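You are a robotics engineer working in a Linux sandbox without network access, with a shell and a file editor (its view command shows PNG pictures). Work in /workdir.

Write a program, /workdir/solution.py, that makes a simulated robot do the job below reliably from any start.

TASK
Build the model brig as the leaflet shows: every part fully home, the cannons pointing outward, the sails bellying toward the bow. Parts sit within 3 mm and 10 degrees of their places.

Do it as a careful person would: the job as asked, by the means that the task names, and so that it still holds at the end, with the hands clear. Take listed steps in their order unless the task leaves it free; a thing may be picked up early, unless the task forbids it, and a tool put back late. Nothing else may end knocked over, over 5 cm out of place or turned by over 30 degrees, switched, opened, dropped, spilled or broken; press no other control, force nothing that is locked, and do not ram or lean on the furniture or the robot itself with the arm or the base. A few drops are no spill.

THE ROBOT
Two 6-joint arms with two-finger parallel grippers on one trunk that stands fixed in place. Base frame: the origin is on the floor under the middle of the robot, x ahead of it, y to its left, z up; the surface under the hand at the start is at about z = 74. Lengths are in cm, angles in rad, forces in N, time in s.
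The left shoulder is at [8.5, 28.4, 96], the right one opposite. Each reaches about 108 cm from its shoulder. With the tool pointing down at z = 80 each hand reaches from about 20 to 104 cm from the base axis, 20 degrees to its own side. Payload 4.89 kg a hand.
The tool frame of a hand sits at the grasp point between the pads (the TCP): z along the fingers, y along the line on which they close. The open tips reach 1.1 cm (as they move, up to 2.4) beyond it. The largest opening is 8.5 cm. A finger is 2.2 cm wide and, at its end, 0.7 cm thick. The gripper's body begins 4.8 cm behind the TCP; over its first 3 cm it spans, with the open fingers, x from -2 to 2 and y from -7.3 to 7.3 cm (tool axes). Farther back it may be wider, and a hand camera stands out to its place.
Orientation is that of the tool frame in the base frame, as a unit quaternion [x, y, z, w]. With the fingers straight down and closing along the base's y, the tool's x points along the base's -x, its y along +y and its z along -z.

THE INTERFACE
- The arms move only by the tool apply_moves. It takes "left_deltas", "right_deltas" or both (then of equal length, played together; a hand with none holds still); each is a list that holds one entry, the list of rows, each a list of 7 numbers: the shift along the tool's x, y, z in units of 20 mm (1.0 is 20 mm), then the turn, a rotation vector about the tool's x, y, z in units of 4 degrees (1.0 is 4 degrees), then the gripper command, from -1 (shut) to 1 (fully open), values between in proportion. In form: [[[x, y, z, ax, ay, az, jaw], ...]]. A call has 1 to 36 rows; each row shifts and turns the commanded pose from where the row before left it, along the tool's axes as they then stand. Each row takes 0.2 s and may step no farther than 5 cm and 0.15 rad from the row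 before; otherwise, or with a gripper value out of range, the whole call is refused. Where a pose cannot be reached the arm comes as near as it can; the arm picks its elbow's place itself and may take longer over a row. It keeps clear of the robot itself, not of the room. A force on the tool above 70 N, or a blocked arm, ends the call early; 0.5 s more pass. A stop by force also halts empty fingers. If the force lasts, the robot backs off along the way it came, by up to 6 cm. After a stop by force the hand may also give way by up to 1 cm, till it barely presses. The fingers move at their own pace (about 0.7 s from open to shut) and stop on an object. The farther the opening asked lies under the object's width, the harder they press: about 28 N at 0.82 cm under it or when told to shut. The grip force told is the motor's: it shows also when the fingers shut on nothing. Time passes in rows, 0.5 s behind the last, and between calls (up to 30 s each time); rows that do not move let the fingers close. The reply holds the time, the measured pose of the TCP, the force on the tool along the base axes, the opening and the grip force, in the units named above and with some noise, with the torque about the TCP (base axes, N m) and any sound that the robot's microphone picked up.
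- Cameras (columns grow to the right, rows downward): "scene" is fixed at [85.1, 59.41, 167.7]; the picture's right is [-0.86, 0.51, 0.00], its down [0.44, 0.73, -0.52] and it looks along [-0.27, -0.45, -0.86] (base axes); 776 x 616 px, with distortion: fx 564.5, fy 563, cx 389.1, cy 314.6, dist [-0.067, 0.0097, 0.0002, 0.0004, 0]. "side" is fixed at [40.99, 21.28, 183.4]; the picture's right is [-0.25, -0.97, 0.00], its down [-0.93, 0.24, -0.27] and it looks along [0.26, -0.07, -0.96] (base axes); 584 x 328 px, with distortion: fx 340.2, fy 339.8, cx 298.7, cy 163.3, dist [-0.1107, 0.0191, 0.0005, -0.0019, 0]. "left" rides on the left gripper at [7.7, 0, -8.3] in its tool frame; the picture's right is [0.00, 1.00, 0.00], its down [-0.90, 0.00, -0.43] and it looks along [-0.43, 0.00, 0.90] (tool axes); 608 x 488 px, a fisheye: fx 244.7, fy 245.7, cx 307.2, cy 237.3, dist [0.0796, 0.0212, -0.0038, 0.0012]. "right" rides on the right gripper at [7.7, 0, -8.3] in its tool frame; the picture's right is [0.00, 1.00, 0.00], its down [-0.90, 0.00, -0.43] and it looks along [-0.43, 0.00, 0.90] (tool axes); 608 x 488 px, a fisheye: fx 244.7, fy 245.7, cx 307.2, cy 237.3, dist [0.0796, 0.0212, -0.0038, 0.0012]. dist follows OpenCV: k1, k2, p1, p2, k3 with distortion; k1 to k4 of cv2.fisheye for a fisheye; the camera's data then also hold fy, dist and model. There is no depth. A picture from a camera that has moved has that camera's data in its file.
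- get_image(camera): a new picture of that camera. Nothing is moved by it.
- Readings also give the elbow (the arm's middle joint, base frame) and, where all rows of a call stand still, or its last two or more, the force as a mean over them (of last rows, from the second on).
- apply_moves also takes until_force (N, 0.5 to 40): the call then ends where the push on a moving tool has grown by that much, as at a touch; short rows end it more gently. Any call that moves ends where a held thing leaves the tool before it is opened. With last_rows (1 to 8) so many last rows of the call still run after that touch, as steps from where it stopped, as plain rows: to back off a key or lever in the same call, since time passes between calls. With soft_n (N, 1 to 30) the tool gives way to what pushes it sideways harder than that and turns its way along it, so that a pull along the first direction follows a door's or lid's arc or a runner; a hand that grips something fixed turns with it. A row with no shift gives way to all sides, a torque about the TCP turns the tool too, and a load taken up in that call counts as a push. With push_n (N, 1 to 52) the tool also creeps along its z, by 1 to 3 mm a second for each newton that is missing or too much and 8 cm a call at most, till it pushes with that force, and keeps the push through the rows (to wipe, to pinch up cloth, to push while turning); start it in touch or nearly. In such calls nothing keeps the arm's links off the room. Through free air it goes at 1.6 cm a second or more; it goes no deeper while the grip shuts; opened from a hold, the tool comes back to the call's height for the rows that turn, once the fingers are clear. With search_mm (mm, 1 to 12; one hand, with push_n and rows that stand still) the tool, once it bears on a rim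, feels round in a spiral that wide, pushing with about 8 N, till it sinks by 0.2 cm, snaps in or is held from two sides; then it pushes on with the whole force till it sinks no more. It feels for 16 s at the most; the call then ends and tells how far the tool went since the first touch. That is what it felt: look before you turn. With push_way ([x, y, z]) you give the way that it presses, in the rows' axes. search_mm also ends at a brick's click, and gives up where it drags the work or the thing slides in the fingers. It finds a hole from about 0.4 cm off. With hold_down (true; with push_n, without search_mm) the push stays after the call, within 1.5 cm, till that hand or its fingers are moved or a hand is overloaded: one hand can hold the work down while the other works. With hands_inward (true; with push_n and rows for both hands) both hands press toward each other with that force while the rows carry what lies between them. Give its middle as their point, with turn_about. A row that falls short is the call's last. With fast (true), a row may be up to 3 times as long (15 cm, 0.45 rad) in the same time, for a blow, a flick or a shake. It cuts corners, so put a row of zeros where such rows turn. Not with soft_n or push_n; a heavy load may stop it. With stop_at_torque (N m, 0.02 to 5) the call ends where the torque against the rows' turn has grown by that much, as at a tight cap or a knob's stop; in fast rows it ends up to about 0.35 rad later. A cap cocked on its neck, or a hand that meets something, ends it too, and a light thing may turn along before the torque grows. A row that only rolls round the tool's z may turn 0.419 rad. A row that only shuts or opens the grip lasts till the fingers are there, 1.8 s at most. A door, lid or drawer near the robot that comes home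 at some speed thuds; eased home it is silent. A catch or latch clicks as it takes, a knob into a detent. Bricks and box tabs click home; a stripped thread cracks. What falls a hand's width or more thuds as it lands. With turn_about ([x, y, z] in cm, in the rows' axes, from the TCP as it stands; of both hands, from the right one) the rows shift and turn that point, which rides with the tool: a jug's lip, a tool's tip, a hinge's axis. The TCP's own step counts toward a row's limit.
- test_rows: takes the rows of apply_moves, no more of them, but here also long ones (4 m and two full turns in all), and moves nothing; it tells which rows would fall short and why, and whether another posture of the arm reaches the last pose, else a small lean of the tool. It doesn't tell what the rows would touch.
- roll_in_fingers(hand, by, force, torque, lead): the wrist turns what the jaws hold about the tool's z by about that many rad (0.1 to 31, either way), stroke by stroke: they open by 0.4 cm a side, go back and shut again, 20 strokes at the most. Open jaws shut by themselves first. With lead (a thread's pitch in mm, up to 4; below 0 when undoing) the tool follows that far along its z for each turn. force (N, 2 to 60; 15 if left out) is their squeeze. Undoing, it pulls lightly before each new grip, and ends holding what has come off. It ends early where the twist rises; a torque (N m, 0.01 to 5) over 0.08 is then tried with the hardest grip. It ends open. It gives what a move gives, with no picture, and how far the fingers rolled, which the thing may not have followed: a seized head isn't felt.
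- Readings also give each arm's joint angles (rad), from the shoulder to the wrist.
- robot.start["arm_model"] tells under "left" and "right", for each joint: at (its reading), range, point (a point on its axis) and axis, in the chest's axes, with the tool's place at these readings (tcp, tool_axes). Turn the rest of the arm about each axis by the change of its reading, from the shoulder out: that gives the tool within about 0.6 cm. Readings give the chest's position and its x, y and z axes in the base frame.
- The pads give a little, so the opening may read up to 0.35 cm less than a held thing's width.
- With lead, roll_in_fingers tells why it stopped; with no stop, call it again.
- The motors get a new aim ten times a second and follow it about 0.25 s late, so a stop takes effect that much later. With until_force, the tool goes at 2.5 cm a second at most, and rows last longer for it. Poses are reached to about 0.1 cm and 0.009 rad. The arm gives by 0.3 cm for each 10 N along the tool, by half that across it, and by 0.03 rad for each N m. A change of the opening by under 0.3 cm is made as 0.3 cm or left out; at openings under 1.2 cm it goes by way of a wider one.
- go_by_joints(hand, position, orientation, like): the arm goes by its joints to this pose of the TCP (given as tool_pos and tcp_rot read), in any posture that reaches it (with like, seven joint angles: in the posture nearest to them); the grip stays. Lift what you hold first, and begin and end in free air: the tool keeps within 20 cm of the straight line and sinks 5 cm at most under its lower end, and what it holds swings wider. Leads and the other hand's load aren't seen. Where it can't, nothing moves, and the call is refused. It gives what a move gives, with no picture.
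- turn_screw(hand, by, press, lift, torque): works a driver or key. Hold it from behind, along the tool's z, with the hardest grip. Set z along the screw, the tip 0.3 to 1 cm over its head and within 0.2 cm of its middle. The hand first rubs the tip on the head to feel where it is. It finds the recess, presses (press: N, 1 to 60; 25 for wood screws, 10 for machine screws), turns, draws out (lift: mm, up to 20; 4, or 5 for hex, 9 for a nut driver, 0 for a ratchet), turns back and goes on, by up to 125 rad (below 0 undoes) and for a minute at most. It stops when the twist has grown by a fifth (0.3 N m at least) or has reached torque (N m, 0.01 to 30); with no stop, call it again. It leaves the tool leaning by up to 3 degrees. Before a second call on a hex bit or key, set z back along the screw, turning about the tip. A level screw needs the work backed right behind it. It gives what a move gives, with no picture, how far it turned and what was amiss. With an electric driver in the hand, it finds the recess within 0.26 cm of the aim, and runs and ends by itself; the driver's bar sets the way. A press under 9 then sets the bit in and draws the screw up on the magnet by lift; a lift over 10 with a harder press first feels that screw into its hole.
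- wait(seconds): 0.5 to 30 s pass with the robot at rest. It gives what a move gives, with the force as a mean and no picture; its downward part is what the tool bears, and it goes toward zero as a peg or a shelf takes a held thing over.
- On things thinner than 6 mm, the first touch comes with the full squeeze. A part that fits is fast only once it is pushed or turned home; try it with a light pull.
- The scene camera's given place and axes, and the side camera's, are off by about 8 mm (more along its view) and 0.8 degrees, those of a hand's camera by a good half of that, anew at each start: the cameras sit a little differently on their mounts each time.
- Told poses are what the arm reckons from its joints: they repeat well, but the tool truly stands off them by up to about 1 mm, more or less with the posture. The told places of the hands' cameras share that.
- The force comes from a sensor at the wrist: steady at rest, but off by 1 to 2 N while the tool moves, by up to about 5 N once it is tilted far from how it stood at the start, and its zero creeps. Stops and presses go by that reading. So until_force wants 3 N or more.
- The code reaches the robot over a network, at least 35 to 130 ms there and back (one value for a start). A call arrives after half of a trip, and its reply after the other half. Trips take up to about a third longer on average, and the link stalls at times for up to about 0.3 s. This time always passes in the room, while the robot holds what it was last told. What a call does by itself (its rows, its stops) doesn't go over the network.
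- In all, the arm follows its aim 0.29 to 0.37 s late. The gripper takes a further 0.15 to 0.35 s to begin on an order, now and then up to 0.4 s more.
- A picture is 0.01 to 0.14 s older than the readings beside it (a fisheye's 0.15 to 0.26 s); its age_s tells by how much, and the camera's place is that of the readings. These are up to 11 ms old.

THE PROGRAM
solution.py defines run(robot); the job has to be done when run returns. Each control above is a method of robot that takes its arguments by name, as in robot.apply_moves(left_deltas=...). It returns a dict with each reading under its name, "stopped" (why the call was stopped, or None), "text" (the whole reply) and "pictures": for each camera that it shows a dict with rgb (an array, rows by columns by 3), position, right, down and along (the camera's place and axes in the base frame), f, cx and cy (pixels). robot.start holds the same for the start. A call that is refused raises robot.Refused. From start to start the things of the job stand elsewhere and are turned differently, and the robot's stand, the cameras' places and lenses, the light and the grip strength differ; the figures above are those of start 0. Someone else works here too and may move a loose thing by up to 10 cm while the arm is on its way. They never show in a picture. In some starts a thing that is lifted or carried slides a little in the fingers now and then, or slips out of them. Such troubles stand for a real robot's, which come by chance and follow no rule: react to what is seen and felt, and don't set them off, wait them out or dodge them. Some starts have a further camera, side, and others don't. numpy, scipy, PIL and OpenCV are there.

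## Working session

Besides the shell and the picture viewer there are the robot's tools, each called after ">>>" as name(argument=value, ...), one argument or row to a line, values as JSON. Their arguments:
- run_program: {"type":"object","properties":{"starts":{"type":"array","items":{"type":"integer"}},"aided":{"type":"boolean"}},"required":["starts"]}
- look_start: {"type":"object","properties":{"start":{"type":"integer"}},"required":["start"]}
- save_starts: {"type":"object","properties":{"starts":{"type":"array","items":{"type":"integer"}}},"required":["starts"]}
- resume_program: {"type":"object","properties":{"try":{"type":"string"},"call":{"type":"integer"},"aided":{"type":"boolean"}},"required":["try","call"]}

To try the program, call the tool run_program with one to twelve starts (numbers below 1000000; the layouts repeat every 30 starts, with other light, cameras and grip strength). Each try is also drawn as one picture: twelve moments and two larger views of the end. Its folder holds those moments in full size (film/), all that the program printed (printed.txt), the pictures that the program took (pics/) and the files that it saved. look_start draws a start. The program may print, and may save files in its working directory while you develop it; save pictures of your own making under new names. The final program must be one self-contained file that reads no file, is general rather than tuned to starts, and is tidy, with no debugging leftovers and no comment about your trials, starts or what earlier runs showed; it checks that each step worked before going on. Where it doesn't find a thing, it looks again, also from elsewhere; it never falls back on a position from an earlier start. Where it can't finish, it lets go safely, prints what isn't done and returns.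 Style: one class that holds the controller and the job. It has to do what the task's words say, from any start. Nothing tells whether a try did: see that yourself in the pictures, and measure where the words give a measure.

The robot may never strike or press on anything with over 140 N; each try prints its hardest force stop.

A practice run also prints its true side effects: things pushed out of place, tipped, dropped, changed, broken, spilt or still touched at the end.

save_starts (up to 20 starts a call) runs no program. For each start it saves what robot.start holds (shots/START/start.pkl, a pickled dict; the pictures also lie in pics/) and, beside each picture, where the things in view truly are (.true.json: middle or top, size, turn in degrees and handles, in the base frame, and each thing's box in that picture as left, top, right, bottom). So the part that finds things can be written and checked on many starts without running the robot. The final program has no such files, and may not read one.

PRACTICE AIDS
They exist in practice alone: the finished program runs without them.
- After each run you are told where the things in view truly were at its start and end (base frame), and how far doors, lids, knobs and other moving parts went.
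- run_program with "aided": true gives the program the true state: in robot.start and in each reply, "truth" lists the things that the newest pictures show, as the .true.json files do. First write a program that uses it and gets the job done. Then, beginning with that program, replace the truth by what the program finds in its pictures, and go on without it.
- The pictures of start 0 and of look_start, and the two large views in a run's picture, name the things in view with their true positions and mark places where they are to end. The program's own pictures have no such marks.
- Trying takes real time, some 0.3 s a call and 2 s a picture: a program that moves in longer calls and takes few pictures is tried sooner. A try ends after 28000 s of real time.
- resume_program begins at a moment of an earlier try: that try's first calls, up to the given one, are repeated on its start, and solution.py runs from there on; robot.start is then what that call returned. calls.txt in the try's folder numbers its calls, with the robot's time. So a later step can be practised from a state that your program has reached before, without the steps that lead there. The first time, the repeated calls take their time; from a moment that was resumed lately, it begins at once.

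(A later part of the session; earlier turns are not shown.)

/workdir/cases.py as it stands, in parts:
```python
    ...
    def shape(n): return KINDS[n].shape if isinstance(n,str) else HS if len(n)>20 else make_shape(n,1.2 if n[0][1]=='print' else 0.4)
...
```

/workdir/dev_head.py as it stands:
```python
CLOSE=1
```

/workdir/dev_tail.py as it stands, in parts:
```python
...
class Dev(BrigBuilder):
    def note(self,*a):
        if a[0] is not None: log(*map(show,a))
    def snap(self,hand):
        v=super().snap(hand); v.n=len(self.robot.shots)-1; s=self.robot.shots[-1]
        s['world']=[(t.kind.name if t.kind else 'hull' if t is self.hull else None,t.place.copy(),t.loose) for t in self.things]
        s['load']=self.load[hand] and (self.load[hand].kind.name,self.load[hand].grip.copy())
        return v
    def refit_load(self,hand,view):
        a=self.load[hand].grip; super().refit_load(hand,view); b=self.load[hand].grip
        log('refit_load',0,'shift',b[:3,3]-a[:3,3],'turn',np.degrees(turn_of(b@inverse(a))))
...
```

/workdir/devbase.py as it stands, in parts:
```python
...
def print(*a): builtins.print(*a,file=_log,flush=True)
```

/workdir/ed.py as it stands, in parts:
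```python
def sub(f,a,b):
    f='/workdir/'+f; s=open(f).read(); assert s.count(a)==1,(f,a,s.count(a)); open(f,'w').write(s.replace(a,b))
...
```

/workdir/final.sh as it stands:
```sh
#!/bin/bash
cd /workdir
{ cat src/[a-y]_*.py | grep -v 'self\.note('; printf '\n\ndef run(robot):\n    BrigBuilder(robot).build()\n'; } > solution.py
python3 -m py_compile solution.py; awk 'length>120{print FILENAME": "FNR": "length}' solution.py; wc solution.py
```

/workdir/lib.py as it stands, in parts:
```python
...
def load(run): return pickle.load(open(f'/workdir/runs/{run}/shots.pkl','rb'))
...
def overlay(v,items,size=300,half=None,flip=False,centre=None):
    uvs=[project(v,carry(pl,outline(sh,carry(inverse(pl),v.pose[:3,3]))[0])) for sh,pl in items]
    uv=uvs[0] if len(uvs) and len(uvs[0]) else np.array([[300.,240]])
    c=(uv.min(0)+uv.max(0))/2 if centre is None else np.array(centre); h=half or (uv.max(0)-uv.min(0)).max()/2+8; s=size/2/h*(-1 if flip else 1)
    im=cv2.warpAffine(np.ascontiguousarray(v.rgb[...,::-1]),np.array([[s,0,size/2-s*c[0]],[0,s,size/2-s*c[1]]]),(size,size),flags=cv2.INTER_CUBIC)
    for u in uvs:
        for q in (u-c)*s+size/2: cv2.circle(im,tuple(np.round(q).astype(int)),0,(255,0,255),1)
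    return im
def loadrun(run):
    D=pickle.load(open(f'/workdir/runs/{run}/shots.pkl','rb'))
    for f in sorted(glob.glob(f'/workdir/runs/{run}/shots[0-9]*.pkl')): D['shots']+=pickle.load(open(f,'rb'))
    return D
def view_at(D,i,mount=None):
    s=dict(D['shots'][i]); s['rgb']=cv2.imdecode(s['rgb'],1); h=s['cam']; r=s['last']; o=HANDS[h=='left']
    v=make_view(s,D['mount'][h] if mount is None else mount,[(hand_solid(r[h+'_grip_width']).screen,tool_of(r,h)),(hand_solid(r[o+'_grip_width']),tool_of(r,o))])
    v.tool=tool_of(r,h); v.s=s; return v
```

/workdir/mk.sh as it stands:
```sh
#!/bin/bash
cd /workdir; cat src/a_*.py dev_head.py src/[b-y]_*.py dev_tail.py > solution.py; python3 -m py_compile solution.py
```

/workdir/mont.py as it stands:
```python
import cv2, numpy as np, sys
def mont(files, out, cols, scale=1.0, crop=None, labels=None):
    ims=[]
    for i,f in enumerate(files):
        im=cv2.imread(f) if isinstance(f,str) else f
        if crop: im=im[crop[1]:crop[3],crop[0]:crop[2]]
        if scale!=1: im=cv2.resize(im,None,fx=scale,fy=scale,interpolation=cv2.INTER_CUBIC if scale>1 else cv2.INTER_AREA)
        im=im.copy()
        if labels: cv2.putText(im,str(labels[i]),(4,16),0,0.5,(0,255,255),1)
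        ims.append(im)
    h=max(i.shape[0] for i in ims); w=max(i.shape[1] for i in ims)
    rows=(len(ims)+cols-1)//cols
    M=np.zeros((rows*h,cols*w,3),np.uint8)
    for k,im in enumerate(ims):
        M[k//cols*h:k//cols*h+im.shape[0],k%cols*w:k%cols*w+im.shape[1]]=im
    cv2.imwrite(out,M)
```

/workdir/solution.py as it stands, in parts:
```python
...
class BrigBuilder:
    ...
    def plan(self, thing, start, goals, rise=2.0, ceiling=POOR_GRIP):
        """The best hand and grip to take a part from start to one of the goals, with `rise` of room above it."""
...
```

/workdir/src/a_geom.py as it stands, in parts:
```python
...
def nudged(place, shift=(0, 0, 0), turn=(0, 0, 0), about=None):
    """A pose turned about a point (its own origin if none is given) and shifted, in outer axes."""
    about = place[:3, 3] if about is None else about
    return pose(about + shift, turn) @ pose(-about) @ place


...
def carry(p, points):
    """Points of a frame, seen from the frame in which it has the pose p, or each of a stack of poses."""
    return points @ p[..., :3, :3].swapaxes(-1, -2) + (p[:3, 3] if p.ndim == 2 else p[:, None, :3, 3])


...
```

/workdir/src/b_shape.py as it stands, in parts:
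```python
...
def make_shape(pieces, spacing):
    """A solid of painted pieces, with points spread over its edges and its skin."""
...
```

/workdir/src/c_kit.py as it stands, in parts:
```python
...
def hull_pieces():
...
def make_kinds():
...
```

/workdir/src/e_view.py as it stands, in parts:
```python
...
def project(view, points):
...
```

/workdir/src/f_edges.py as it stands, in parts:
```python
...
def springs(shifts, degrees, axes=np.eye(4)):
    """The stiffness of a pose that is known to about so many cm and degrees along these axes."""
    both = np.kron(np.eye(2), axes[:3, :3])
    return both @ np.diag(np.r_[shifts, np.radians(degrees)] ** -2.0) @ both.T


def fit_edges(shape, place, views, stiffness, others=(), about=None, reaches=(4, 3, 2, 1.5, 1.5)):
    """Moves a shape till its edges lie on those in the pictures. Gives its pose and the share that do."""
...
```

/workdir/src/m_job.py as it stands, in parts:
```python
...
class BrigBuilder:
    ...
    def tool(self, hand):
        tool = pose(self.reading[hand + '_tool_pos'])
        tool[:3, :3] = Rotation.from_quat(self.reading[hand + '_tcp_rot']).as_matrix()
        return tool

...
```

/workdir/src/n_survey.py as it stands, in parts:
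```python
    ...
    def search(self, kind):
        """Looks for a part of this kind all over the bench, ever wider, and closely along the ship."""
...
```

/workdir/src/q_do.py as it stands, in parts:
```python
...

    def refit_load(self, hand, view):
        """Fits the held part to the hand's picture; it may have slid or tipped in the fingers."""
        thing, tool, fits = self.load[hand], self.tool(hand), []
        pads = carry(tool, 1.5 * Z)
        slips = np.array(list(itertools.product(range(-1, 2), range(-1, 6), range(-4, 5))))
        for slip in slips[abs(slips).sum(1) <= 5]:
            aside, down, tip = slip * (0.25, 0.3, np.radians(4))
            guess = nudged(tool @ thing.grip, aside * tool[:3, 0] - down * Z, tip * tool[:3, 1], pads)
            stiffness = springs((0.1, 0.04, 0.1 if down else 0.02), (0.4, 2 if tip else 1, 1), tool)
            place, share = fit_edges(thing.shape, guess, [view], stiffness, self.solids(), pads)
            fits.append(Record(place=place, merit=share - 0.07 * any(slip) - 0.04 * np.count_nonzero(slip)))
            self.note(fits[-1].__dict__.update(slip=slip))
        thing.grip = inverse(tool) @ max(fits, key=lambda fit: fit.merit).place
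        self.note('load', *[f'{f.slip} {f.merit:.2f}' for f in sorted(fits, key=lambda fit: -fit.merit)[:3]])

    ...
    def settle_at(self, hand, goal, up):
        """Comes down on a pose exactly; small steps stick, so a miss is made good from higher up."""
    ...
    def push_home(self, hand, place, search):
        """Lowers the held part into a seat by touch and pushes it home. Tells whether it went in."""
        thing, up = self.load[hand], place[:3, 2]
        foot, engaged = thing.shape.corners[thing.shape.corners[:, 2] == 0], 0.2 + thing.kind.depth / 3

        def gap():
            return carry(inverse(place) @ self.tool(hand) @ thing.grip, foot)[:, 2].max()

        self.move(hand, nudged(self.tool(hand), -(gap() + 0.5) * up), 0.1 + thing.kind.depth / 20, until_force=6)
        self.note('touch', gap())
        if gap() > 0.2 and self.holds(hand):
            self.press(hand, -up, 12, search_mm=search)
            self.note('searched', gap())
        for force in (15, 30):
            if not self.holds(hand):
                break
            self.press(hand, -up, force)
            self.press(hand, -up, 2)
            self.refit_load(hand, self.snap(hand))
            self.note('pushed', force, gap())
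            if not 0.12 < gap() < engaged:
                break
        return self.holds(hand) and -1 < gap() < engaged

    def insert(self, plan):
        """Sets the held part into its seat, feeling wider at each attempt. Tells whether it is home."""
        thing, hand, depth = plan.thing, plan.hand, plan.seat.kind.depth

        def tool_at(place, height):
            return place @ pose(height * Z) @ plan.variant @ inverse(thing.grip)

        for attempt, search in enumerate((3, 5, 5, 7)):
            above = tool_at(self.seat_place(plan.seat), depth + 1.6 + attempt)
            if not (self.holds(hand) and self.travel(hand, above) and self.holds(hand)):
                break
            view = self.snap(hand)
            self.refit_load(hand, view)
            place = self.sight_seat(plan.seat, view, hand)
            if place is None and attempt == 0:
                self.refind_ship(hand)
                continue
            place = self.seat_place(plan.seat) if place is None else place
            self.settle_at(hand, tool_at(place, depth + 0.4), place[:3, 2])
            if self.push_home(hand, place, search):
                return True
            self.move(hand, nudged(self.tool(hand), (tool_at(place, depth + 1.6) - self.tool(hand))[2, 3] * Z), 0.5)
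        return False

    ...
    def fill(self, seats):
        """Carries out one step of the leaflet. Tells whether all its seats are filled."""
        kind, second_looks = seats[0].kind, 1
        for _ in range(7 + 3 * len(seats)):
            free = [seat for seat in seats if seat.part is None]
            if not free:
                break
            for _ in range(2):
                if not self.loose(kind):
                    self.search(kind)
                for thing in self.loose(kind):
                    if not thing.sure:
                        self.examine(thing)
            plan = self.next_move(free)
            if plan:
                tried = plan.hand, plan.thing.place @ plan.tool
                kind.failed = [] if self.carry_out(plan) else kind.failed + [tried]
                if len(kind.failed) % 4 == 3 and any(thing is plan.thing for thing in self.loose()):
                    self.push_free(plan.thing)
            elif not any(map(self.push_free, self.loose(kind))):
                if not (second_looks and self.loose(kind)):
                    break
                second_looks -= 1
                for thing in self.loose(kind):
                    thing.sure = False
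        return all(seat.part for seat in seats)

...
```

```bash
cd /workdir && grep -n "refit_load" runs/028_*/log.txt | awk -F'shift' '{print $1, $2}' | python3 -c "
import sys,re
for l in sys.stdin:
    m=re.search(r'\[([^\]]*)\] turn \[([^\]]*)\]',l)
    s=[float(x) for x in m.group(1).split()]; t=[float(x) for x in m.group(2).split()]
    if max(map(abs,s))>0.5: print(l.strip())
"
```

```text
runs/028_start1008/log.txt:457:refit_load 0   [-0.02 -0.02  1.55] turn [0.18 0.11 0.03]
runs/028_start1009/log.txt:246:refit_load 0   [0.03 0.03 0.57] turn [-0.61 -0.09  0.31]
runs/028_start1010/log.txt:537:refit_load 0   [-0.12 -0.    0.72] turn [-0.05  0.41 -0.17]
runs/028_start1012/log.txt:460:refit_load 0   [-0.05 -0.02  1.16] turn [-0.04  0.24  0.27]
runs/028_start1012/log.txt:486:refit_load 0   [0.38 0.04 1.27] turn [-0.11  0.03  0.27]
runs/028_start1014/log.txt:291:refit_load 0   [ 0.01 -0.02  0.55] turn [-0.01  0.58  0.06]
runs/028_start1014/log.txt:501:refit_load 0   [ 0.01 -0.    1.54] turn [0.06 0.05 0.03]
```

```bash
cd /workdir && python3 endview.py 028_start1005 && cat fin.py endview.py
```

```text
from lib import *
import os
def pics(run):
    F=sorted(f for f in glob.glob(f'/workdir/runs/{run}/pics/*.png') if '/000_' not in f)
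    C=[l.split() for l in open(f'/workdir/runs/{run}/calls.txt') if 'image' in l]
    out=[]
    for f,c in zip(F,C):
        p=json.load(open(f[:-4]+'.json')); p['file']=f; p['call']=int(c[0]); p['t']=float(c[1]); p['cam']=f.split('_')[-1][:-4]; out.append(p)
    return out
def view(p,mount=np.eye(4)):
    q=dict(p); q['rgb']=np.ascontiguousarray(cv2.imread(p['file'])[...,::-1]); return make_view(q,mount)
def sheet(ims,n=4,f='o.png'):
    ims=ims+[np.zeros_like(ims[0])]*(-len(ims)%n); cv2.imwrite(f,np.vstack([np.hstack(ims[i:i+n]) for i in range(0,len(ims),n)]))
def mounts(P):
    place,_=find_hull([view(p) for p in P[:2]]); M={}
    for h,a in (('right',2),('left',7)):
        V=[view(p) for p in P[a:a+5]]; hull,M[h],s=calibrate(V,find_hull(V,place)[0])
    return M,hull
if __name__=='__main__':
    P=pics(sys.argv[1]); ims=[]
    for i,p in enumerate(P):
        if int(sys.argv[2])<=p['call']<=int(sys.argv[3]):
            im=cv2.resize(cv2.imread(p['file'])[60:400,137:477],(320,320)); cv2.putText(im,f"{i} c{p['call']} {np.round(p['position']).astype(int)}",(3,14),0,0.5,(0,255,255),1); ims.append(im)
    sheet(ims,5)
from lib import *
ims=[]
for r in sys.argv[1:]:
    D=loadrun(r); L=open(f'runs/{r}/log.txt').read().split('INSPECT')
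    import re
    idx=[int(x) for x in re.findall(r'picture (\d+)',L[-1])][:3] if len(L)>1 else [len(D['shots'])-1]
    best=None
    for i in idx:
        v=view_at(D,i); hull=[p for n,p,_ in v.s['world'] if n=='hull'][0]; w=abs(unit(v.pose[:3,3]-hull[:3,3])@hull[:3,1])
        if best is None or w>best[0]: best=w,v,hull
    _,v,hull=best; c=project(v,carry(hull,9*Z)); im=overlay(v,[],520,half=170,centre=c); cv2.putText(im,r,(5,20),0,0.7,(0,255,255),2); ims.append(im)
ims+=[np.zeros_like(ims[0])]*(-len(ims)%3)
cv2.imwrite('o.png',np.vstack([np.hstack(ims[i:i+3]) for i in range(0,len(ims),3)]))
```

View /workdir/o.png

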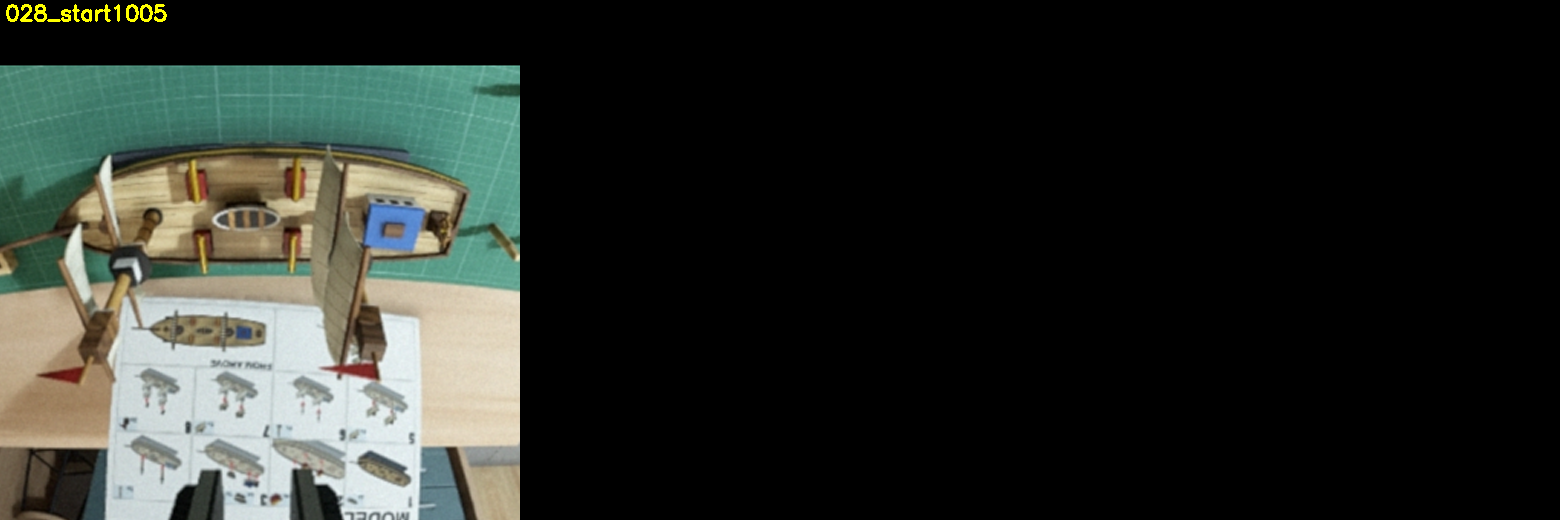

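```bash
cd /workdir && sed -n 450,478p runs/028_start1008/log.txt | cut -c1-200; echo; sed -n 494,520p runs/028_start1014/log.txt | cut -c1-200
```

```text
approach 0.54 [0.02 0.03 0.  ] [0.  0.  2.3]
  [290] t=611 r 13 {'until_force': 8} [ 69.11 -29.61  83.92] F [0.5, 0.4, 0.8] w 2.21 
  [291] t=612 r 1  [ 69.1  -29.61  83.92] F [0.5, 0.4, 0.9] w 0.6 
  [292] t=614 r 5  [ 69.13 -29.6   86.13] F [0.6, 0.2, 0.1] w 0.6 
  [293] t=620 r 26  [ 70.01   8.55 102.78] F [0.2, 0.0, 1.4] w 0.6 
  [294] picture 77 right
load [0 5 0] 0.47 [0 4 0] 0.46 [0 4 1] 0.41
refit_load 0 shift [-0.02 -0.02  1.55] turn [0.18 0.11 0.03]
support 0.633 [ 0.06 -0.05]
  [295] t=624 r 3  [ 69.9    8.36 103.28] F [-0.8, 0.1, 0.5] w 0.6 
  [296] t=626 r 5  [ 69.96   8.41 103.38] F [0.0, 0.2, 0.3] w 0.6 
  [297] t=627 r 5  [ 69.88   8.34 103.33] F [-0.3, 0.1, 2.6] w 0.6 
  [298] t=631 r 15 {'until_force': 6} [ 69.88   8.4  101.47] F [-0.5, -0.5, 6.3] w 0.6 
touch -0.054
  [299] t=632 r 2 {'push_n': 15} [ 69.87   8.41 101.45] F [-0.4, -0.2, 13.5] w 0.6 
  [300] t=633 r 2 {'push_n': 2} [ 69.89   8.42 101.48] F [-0.4, 0.1, 3.4] w 0.6 
  [301] picture 78 right
load [0 0 0] 0.61 [0 1 0] 0.50 [1 0 0] 0.48
refit_load 0 shift [ 0.04 -0.02  0.  ] turn [0.17 0.06 0.02]
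pushed 15 -0.052
  [302] t=638 r 1  [ 69.88   8.4  101.31] F [0.1, -0.1, 0.5] w 1.49 
  [303] t=639 r 5  [ 69.84   8.4  107.28] F [-0.4, 0.7, 0.0] w 1.49 
  [304] picture 79 right
shows topmast 4.582 4.427 0.0
===== narrow sail SEAT [57.   29.49 79.94] [  0.5   0.6 -90. ] left cost 0.788 w 1.44 3.04 2.34 tool [-0.5   0.    2.68] [  0. 180.   0.] cpu 89.922
  [305] t=644 r 20  [ 38.2  -62.12 105.92] F [0.0, 0.1, 0.2] w 1.49 
  [306] t=649 l 19  [56.96 29.86 88.59] F [0.2, 0.8, 1.2] w 3.07 
  [307] picture 80 left
approach 0.715 [-0.    0.01 -0.01] [ 0.1 -0.1 -0. ]

approach 0.556 [ 0.04 -0.05  0.  ] [ 0.   0.  -1.7]
  [321] t=715 l 14 {'until_force': 8} [ 54.81 -21.6   83.84] F [0.1, 0.3, 0.0] w 2.2 
  [322] t=716 l 1  [ 54.81 -21.6   83.85] F [-0.2, 0.4, 0.4] w 0.59 
  [323] t=718 l 5  [ 54.81 -21.59  86.16] F [-0.1, 0.2, -0.3] w 0.59 
  [324] t=723 l 22  [ 65.1   13.2  102.76] F [0.0, 0.5, -0.4] w 0.59 
  [325] picture 83 left
load [0 5 0] 0.44 [0 4 0] 0.40 [1 4 0] 0.37
refit_load 0 shift [ 0.01 -0.    1.54] turn [0.06 0.05 0.03]
support 0.6 [-0.01  0.05]
  [326] t=728 l 3  [ 65.07  13.26 103.32] F [-0.1, 0.4, -0.8] w 0.59 
  [327] t=731 l 15 {'until_force': 6} [ 65.13  13.27 101.44] F [-0.1, 0.2, 0.6] w 0.59 stopped in row 14 (left hand): the force on the tool changed by as much as was asked; the commanded pose now lies
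touch -0.032
  [328] t=732 l 2 {'push_n': 15} [ 65.19  13.22 101.36] F [-0.4, 0.2, 17.9] w 0.59 
  [329] t=734 l 2 {'push_n': 2} [ 65.14  13.22 101.41] F [0.1, 0.3, 3.9] w 0.59 
  [330] picture 84 left
load [0 0 0] 0.59 [1 0 0] 0.49 [-1  0  0] 0.48
refit_load 0 shift [ 0.07 -0.01  0.  ] turn [-0.09  0.39 -0.38]
pushed 15 -0.059
  [331] t=738 l 1  [ 65.13  13.21 101.43] F [0.0, 0.5, -0.1] w 1.48 
  [332] t=740 l 5  [ 65.09  13.21 107.24] F [0.2, 0.0, -0.6] w 1.48 
  [333] picture 85 left
shows topmast 4.576 4.389 0.0
===== narrow sail SEAT [52.02 34.55 79.93] [  0.2   0.5 -89.9] left cost 0.62 w 1.44 3.04 2.34 tool [-0.5   0.    2.68] [  0. 180.   0.] cpu 97.801
  [334] t=745 l 18  [52.   35.01 88.63] F [-0.4, 0.3, 0.1] w 3.08 
  [335] picture 86 left
approach 0.659 [-0.01  0.   -0.01] [ 0.  0. -0.]
  [336] t=749 l 15 {'until_force': 8} [52.05 35.05 82.63] F [-0.1, 0.6, -0.1] w 3.08 
```

```bash
cd /workdir && cat lib.py | head -60; grep -l refit_load t*.py; cat ed.py
```

```text
import glob,pickle,json,time,sys
exec(''.join(open(f).read() for f in sorted(glob.glob('/workdir/src/[a-y]_*.py'))))
from mont import mont
np.set_printoptions(precision=3,suppress=True,linewidth=160)
def load(run): return pickle.load(open(f'/workdir/runs/{run}/shots.pkl','rb'))
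def tool_of(r,h):
    p=pose(r[h+'_tool_pos']); p[:3,:3]=Rotation.from_quat(r[h+'_tcp_rot']).as_matrix(); return p
def overlay(v,items,size=300,half=None,flip=False,centre=None):
    uvs=[project(v,carry(pl,outline(sh,carry(inverse(pl),v.pose[:3,3]))[0])) for sh,pl in items]
    uv=uvs[0] if len(uvs) and len(uvs[0]) else np.array([[300.,240]])
    c=(uv.min(0)+uv.max(0))/2 if centre is None else np.array(centre); h=half or (uv.max(0)-uv.min(0)).max()/2+8; s=size/2/h*(-1 if flip else 1)
    im=cv2.warpAffine(np.ascontiguousarray(v.rgb[...,::-1]),np.array([[s,0,size/2-s*c[0]],[0,s,size/2-s*c[1]]]),(size,size),flags=cv2.INTER_CUBIC)
    for u in uvs:
        for q in (u-c)*s+size/2: cv2.circle(im,tuple(np.round(q).astype(int)),0,(255,0,255),1)
    return im
def loadrun(run):
    D=pickle.load(open(f'/workdir/runs/{run}/shots.pkl','rb'))
    for f in sorted(glob.glob(f'/workdir/runs/{run}/shots[0-9]*.pkl')): D['shots']+=pickle.load(open(f,'rb'))
    return D
def view_at(D,i,mount=None):
    s=dict(D['shots'][i]); s['rgb']=cv2.imdecode(s['rgb'],1); h=s['cam']; r=s['last']; o=HANDS[h=='left']
    v=make_view(s,D['mount'][h] if mount is None else mount,[(hand_solid(r[h+'_grip_width']).screen,tool_of(r,h)),(hand_solid(r[o+'_grip_width']),tool_of(r,o))])
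    v.tool=tool_of(r,h); v.s=s; return v
t14.py
t15.py
t16.py
t24.py
t44.py
t49.py
t5.py
def sub(f,a,b):
    f='/workdir/'+f; s=open(f).read(); assert s.count(a)==1,(f,a,s.count(a)); open(f,'w').write(s.replace(a,b))
def between(f,a,b,new):
    f='/workdir/'+f; s=open(f).read(); i=s.index(a); j=s.index(b,i) if b else len(s); open(f,'w').write(s[:i]+new+s[j:])
```

```bash
cd /workdir && cat > t57.py <<'E'
from lib import *
kinds=make_kinds(); hullshape=make_shape(hull_pieces(),0.5)
slips=np.array(list(itertools.product(range(-1,2),range(-1,8),range(-4,5))))
old=(abs(slips).sum(1)<=5); new=abs(slips)@(1,0.7,1)<=5
print(old.sum(),new.sum())
for run in sys.argv[1:]:
    D=loadrun(run); n=0; worst=1; t0=time.process_time()
    for i,s in enumerate(D['shots']):
        if not s.get('load'): continue
        v=view_at(D,i); name,grip=s['load']; tool=v.tool; pads=carry(tool,1.5*Z)
        solids=[(hullshape if k=='hull' else kinds[k].shape,p) for k,p,_ in s['world'] if k]
        m=np.full(len(slips),-1.)
        for j in np.flatnonzero(new):
            slip=slips[j]; aside,down,tip=slip*(0.25,0.3,np.radians(4))
            guess=nudged(tool@grip,aside*tool[:3,0]-down*Z,tip*tool[:3,1],pads)
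            st=springs((0.1,0.04,0.1 if down else 0.02),(0.4,2 if tip else 1,1),tool)
            m[j]=fit_edges(kinds[name].shape,guess,[v],st,solids,pads)[1]-0.07*any(slip)-0.04*np.count_nonzero(slip)
        a,b=m[old].max(),m[new&~old].max(); n+=1; worst=min(worst,a-b)
        if a-b<0.06: print(run,i,name,slips[np.where(old,m,-1).argmax()],round(a,2),slips[np.where(new&~old,m,-1).argmax()],round(b,2),flush=True)
    print(run,n,round(worst,2),'s each',round((time.process_time()-t0)/n,2),flush=True)
E
(python3 t57.py 028_start100{5,6,7,8,9} > h1.txt &) ; python3 t57.py 028_start101{0,1,2,3,4} > h2.txt; sleep 20; cat h1.txt h2.txt
```

```text
107 119
028_start1005 37 0.16 s each 1.79
028_start1006 40 0.16 s each 1.88
028_start1007 36 0.08 s each 1.81
028_start1008 77 topmast [0 5 0] 0.47 [0 6 0] 0.45
028_start1008 34 0.02 s each 1.86
028_start1009 34 0.09 s each 1.84
107 119
028_start1010 38 cannon [0 0 0] 0.43 [ 0  5 -1] 0.43
028_start1010 36 -0.0 s each 1.84
028_start1011 36 0.2 s each 1.92
028_start1012 82 topmast [0 4 0] 0.51 [-1  5  0] 0.47
028_start1012 35 0.04 s each 1.81
028_start1013 35 0.16 s each 1.79
028_start1014 83 topmast [0 5 0] 0.44 [0 6 0] 0.45
028_start1014 36 -0.01 s each 1.8
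```

```bash
cd /workdir && grep -n -B8 -A22 "picture 38 " runs/028_start1010/log.txt | cut -c1-190; cat > t58.py <<'E'
from lib import *
kinds=make_kinds(); hullshape=make_shape(hull_pieces(),0.5)
D=loadrun('028_start1010'); i=38; s=D['shots'][i]
v=view_at(D,i); name,grip=s['load']; tool=v.tool; pads=carry(tool,1.5*Z)
solids=[(hullshape if k=='hull' else kinds[k].shape,p) for k,p,_ in s['world'] if k]
ims=[]; c=project(v,(tool@grip)[:3,3])
ims.append(overlay(v,[],500,half=80,centre=c))
for slip in np.array([(0,0,0),(0,5,-1)]):
    aside,down,tip=slip*(0.25,0.3,np.radians(4))
    guess=nudged(tool@grip,aside*tool[:3,0]-down*Z,tip*tool[:3,1],pads)
    st=springs((0.1,0.04,0.1 if down else 0.02),(0.4,2 if tip else 1,1),tool)
    p,sh=fit_edges(kinds[name].shape,guess,[v],st,solids,pads); print(sh)
    ims.append(overlay(v,[(kinds[name].shape,p)],500,half=80,centre=c))
cv2.imwrite('o.png',np.hstack(ims))
E
python3 t58.py
```

```text
165-rims 276 0.914 [0.02 0.   0.   0.   0.   0.  ]
166-  [109] t=215 l 4  [67.96 11.15 85.73] F [0.0, -0.1, 0.1] w 1.6 
167-  [110] t=217 l 6  [67.92 11.03 85.7 ] F [0.4, 0.1, 0.3] w 1.6 
168-  [111] t=218 l 6  [67.93 11.09 85.63] F [-0.2, 0.4, 0.3] w 1.6 
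169-  [112] t=221 l 12 {'until_force': 6} [67.93 11.07 84.8 ] F [-0.1, 0.6, 1.0] w 1.6 stopped in row 11 (left hand): the force on the tool changed by as much as was asked; the commanded pos
170-touch 0.03
171-  [113] t=222 l 2 {'push_n': 15} [67.92 11.06 84.79] F [-4.9, 2.4, 16.6] w 1.6 
172-  [114] t=224 l 2 {'push_n': 2} [67.94 11.06 84.8 ] F [-0.2, 0.9, 3.0] w 1.6 
173:  [115] picture 38 left
174-load [0 0 0] 0.43 [0 0 2] 0.35 [1 0 0] 0.33
175-refit_load 0 shift [-0.01 -0.   -0.  ] turn [-0.    0.02 -0.29]
176-pushed 15 0.03
177-  [116] t=226 l 1  [67.95 11.07 84.71] F [0.4, 0.0, 0.4] w 2.48 
178-  [117] t=228 l 6  [67.93 11.08 90.76] F [0.5, 0.4, 0.1] w 2.48 
179-  [118] picture 39 left
180-shows cannon 3.047 4.322 0.0
181-  [119] t=229 l 1  [67.93 11.08 90.77] F [0.5, 0.4, 0.4] w 0.0 
182-  [120] t=232 l 10  [67.86 11.17 87.53] F [0.1, 0.5, 0.2] w 0.0 
183-  [121] t=236 l 16 {'until_force': 8} [67.96 10.98 86.44] F [-0.3, 0.2, 1.5] w 0.0 stopped in row 16 (left hand): the force on the tool changed by as much as was asked; the commanded pos
184-proud cannon 0.029
185-  [122] t=237 l 3  [67.92 11.12 90.36] F [0.4, 0.6, 0.3] w 0.0 
186-===== cannon SEAT [43.58 44.9  74.82] [  0.   -0.  176.2] left cost 1.202 w 1.6 3.2 2.5 tool [ 0.   -0.67  3.31] [-119.3  119.3   15.7] cpu 35.086
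187-  [123] t=242 l 16  [43.66 47.07 83.86] F [0.0, 0.5, 0.5] w 3.2 
188-  [124] picture 40 left
189-approach 0.634 [0.02 0.01 0.  ] [ 0.  -0.   0.1]
190-  [125] t=245 l 14 {'until_force': 8} [43.63 45.53 78.2 ] F [0.5, 0.0, 1.1] w 3.2 
191-  [126] t=246 l 1  [43.63 45.53 78.19] F [0.3, 0.0, 1.1] w 1.6 
192-  [127] t=248 l 5  [43.62 45.53 80.12] F [0.9, 0.0, 0.2] w 1.6 
193-  [128] t=253 l 22  [67.18 19.5  87.07] F [0.5, 0.0, 0.4] w 1.6 
194-  [129] picture 41 left
195-load [0 0 0] 0.61 [0 1 0] 0.52 [1 0 0] 0.52
0.4296422599550204
0.5816337262225667
```

View /workdir/o.png

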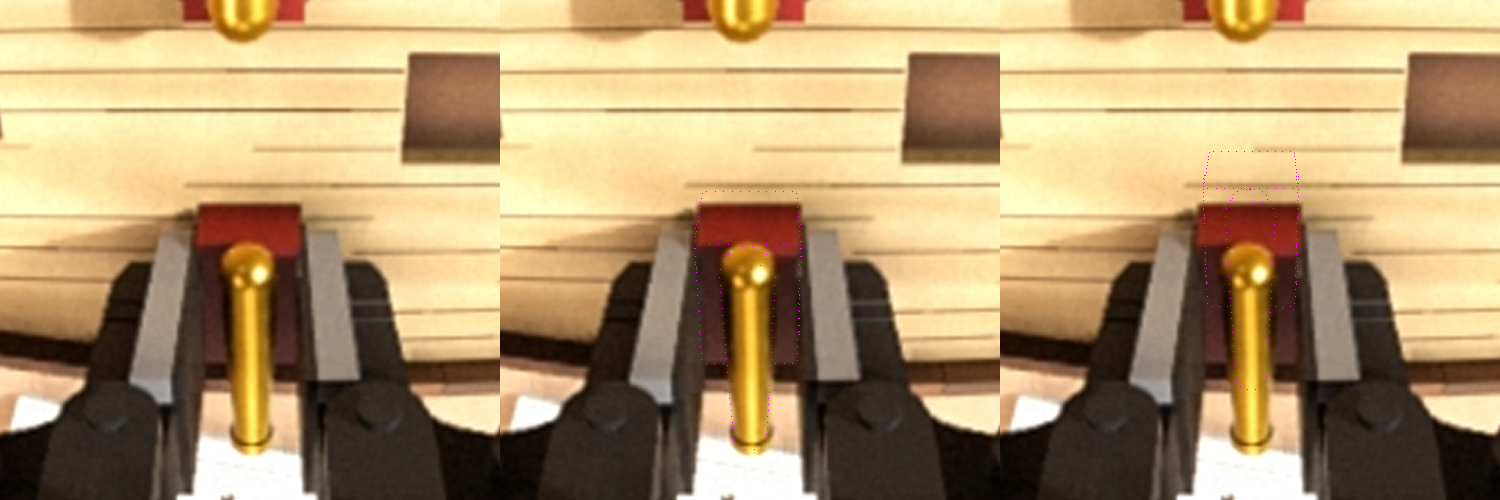

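```bash
cd /workdir && python3 - <<'E'
from ed import *
sub('src/q_do.py','''    def refit_load(self, hand, view):
        """Fits the held part to the hand's picture; it may have slid or tipped in the fingers."""
''','''    def refit_load(self, hand, view, below=np.inf):
        """Fits the held part to the hand's picture; it may have tipped, or slid as far as there is room below it."""
''')
sub('src/q_do.py','''range(-1, 6), range(-4, 5))))
        for slip in slips[abs(slips).sum(1) <= 5]:''','''range(-1, 8), range(-4, 5))))
        for slip in slips[(abs(slips) @ (1, 0.7, 1) <= 5) & (slips[:, 1] <= 1 + max(below, 0) / 0.3)]:''')
sub('src/q_do.py','''            self.refit_load(hand, self.snap(hand))
            self.note('pushed\'''','''            self.refit_load(hand, self.snap(hand), gap())
            self.note('pushed\'''')
sub('src/q_do.py','''        thing, hand, depth = plan.thing, plan.hand, plan.seat.kind.depth
''','''        thing, hand, depth = plan.thing, plan.hand, plan.seat.kind.depth
        hover = depth + (2.3 if thing.shape.corners[:, 2].max() > 5 else 1.6)
''')
sub('src/q_do.py','depth + 1.6 + attempt)','hover + attempt)')
sub('src/q_do.py','''            self.refit_load(hand, view)
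            place = self.sight''','''            self.refit_load(hand, view, hover - depth - 0.3)
            place = self.sight''')
sub('src/q_do.py','(tool_at(place, depth + 1.6) - self.tool(hand))','(tool_at(place, hover) - self.tool(hand))')
sub('src/q_do.py','''            self.refit_load(hand, self.snap(hand))
            self.settle_at(hand, nudged(place, (depth + 1)''','''            self.refit_load(hand, self.snap(hand), 1.3)
            self.settle_at(hand, nudged(place, (depth + 1)''')
sub('src/q_do.py','view, below=np.inf):','view, below):')
sub('src/q_do.py','range(7 + 3 * len(seats))','range(9 + 4 * len(seats))')
sub('dev_tail.py','''    def refit_load(self,hand,view):
        a=self.load[hand].grip; super().refit_load(hand,view);''','''    def refit_load(self,hand,view,below):
        a=self.load[hand].grip; super().refit_load(hand,view,below);''')
E
: > dev_head.py; sed -n '/def refit_load/,/def sight_seat/p;/def insert/,/def release/p' src/q_do.py; ./final.sh; python3 -m pyflakes solution.py 2>&1 | head; grep -n "note\|open(\|pickle\|truth" solution.py
```

```text
    def refit_load(self, hand, view, below):
        """Fits the held part to the hand's picture; it may have tipped, or slid as far as there is room below it."""
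        thing, tool, fits = self.load[hand], self.tool(hand), []
        pads = carry(tool, 1.5 * Z)
        slips = np.array(list(itertools.product(range(-1, 2), range(-1, 8), range(-4, 5))))
        for slip in slips[(abs(slips) @ (1, 0.7, 1) <= 5) & (slips[:, 1] <= 1 + max(below, 0) / 0.3)]:
            aside, down, tip = slip * (0.25, 0.3, np.radians(4))
            guess = nudged(tool @ thing.grip, aside * tool[:3, 0] - down * Z, tip * tool[:3, 1], pads)
            stiffness = springs((0.1, 0.04, 0.1 if down else 0.02), (0.4, 2 if tip else 1, 1), tool)
            place, share = fit_edges(thing.shape, guess, [view], stiffness, self.solids(), pads)
            fits.append(Record(place=place, merit=share - 0.07 * any(slip) - 0.04 * np.count_nonzero(slip)))
            self.note(fits[-1].__dict__.update(slip=slip))
        thing.grip = inverse(tool) @ max(fits, key=lambda fit: fit.merit).place
        self.note('load', *[f'{f.slip} {f.merit:.2f}' for f in sorted(fits, key=lambda fit: -fit.merit)[:3]])

    def sight_seat(self, seat, view, hand):
    def insert(self, plan):
        """Sets the held part into its seat, feeling wider at each attempt. Tells whether it is home."""
        thing, hand, depth = plan.thing, plan.hand, plan.seat.kind.depth
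        hover = depth + (2.3 if thing.shape.corners[:, 2].max() > 5 else 1.6)

        def tool_at(place, height):
            return place @ pose(height * Z) @ plan.variant @ inverse(thing.grip)

        for attempt, search in enumerate((3, 5, 5, 7)):
            above = tool_at(self.seat_place(plan.seat), hover + attempt)
            if not (self.holds(hand) and self.travel(hand, above) and self.holds(hand)):
                break
            view = self.snap(hand)
            self.refit_load(hand, view, hover - depth - 0.3)
            place = self.sight_seat(plan.seat, view, hand)
            if place is None and attempt == 0:
                self.refind_ship(hand)
                continue
            place = self.seat_place(plan.seat) if place is None else place
            self.settle_at(hand, tool_at(place, depth + 0.4), place[:3, 2])
            if self.push_home(hand, place, search):
                return True
            self.move(hand, nudged(self.tool(hand), (tool_at(place, hover) - self.tool(hand))[2, 3] * Z), 0.5)
        return False

    def release(self, hand, place, opening):
  1922  12514 100072 solution.py
python3.13: No module named pyflakes
```

```bash
cd /workdir && python3 - <<'E'
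from ed import *
sub('src/q_do.py','(slips[:, 1] <= 1 + max(below, 0) / 0.3)','(slips[:, 1] <= max(round(below / 0.3), 0))')
sub('src/q_do.py','hover - depth - 0.3)','hover - depth)')
sub('src/q_do.py','self.snap(hand), 1.3)','self.snap(hand), 1.5)')
E
cp -r src old/src12; ./mk.sh; df -h /workdir | tail -1
```

```text
/dev/vda        252G  8.2G   73G  11% /
```

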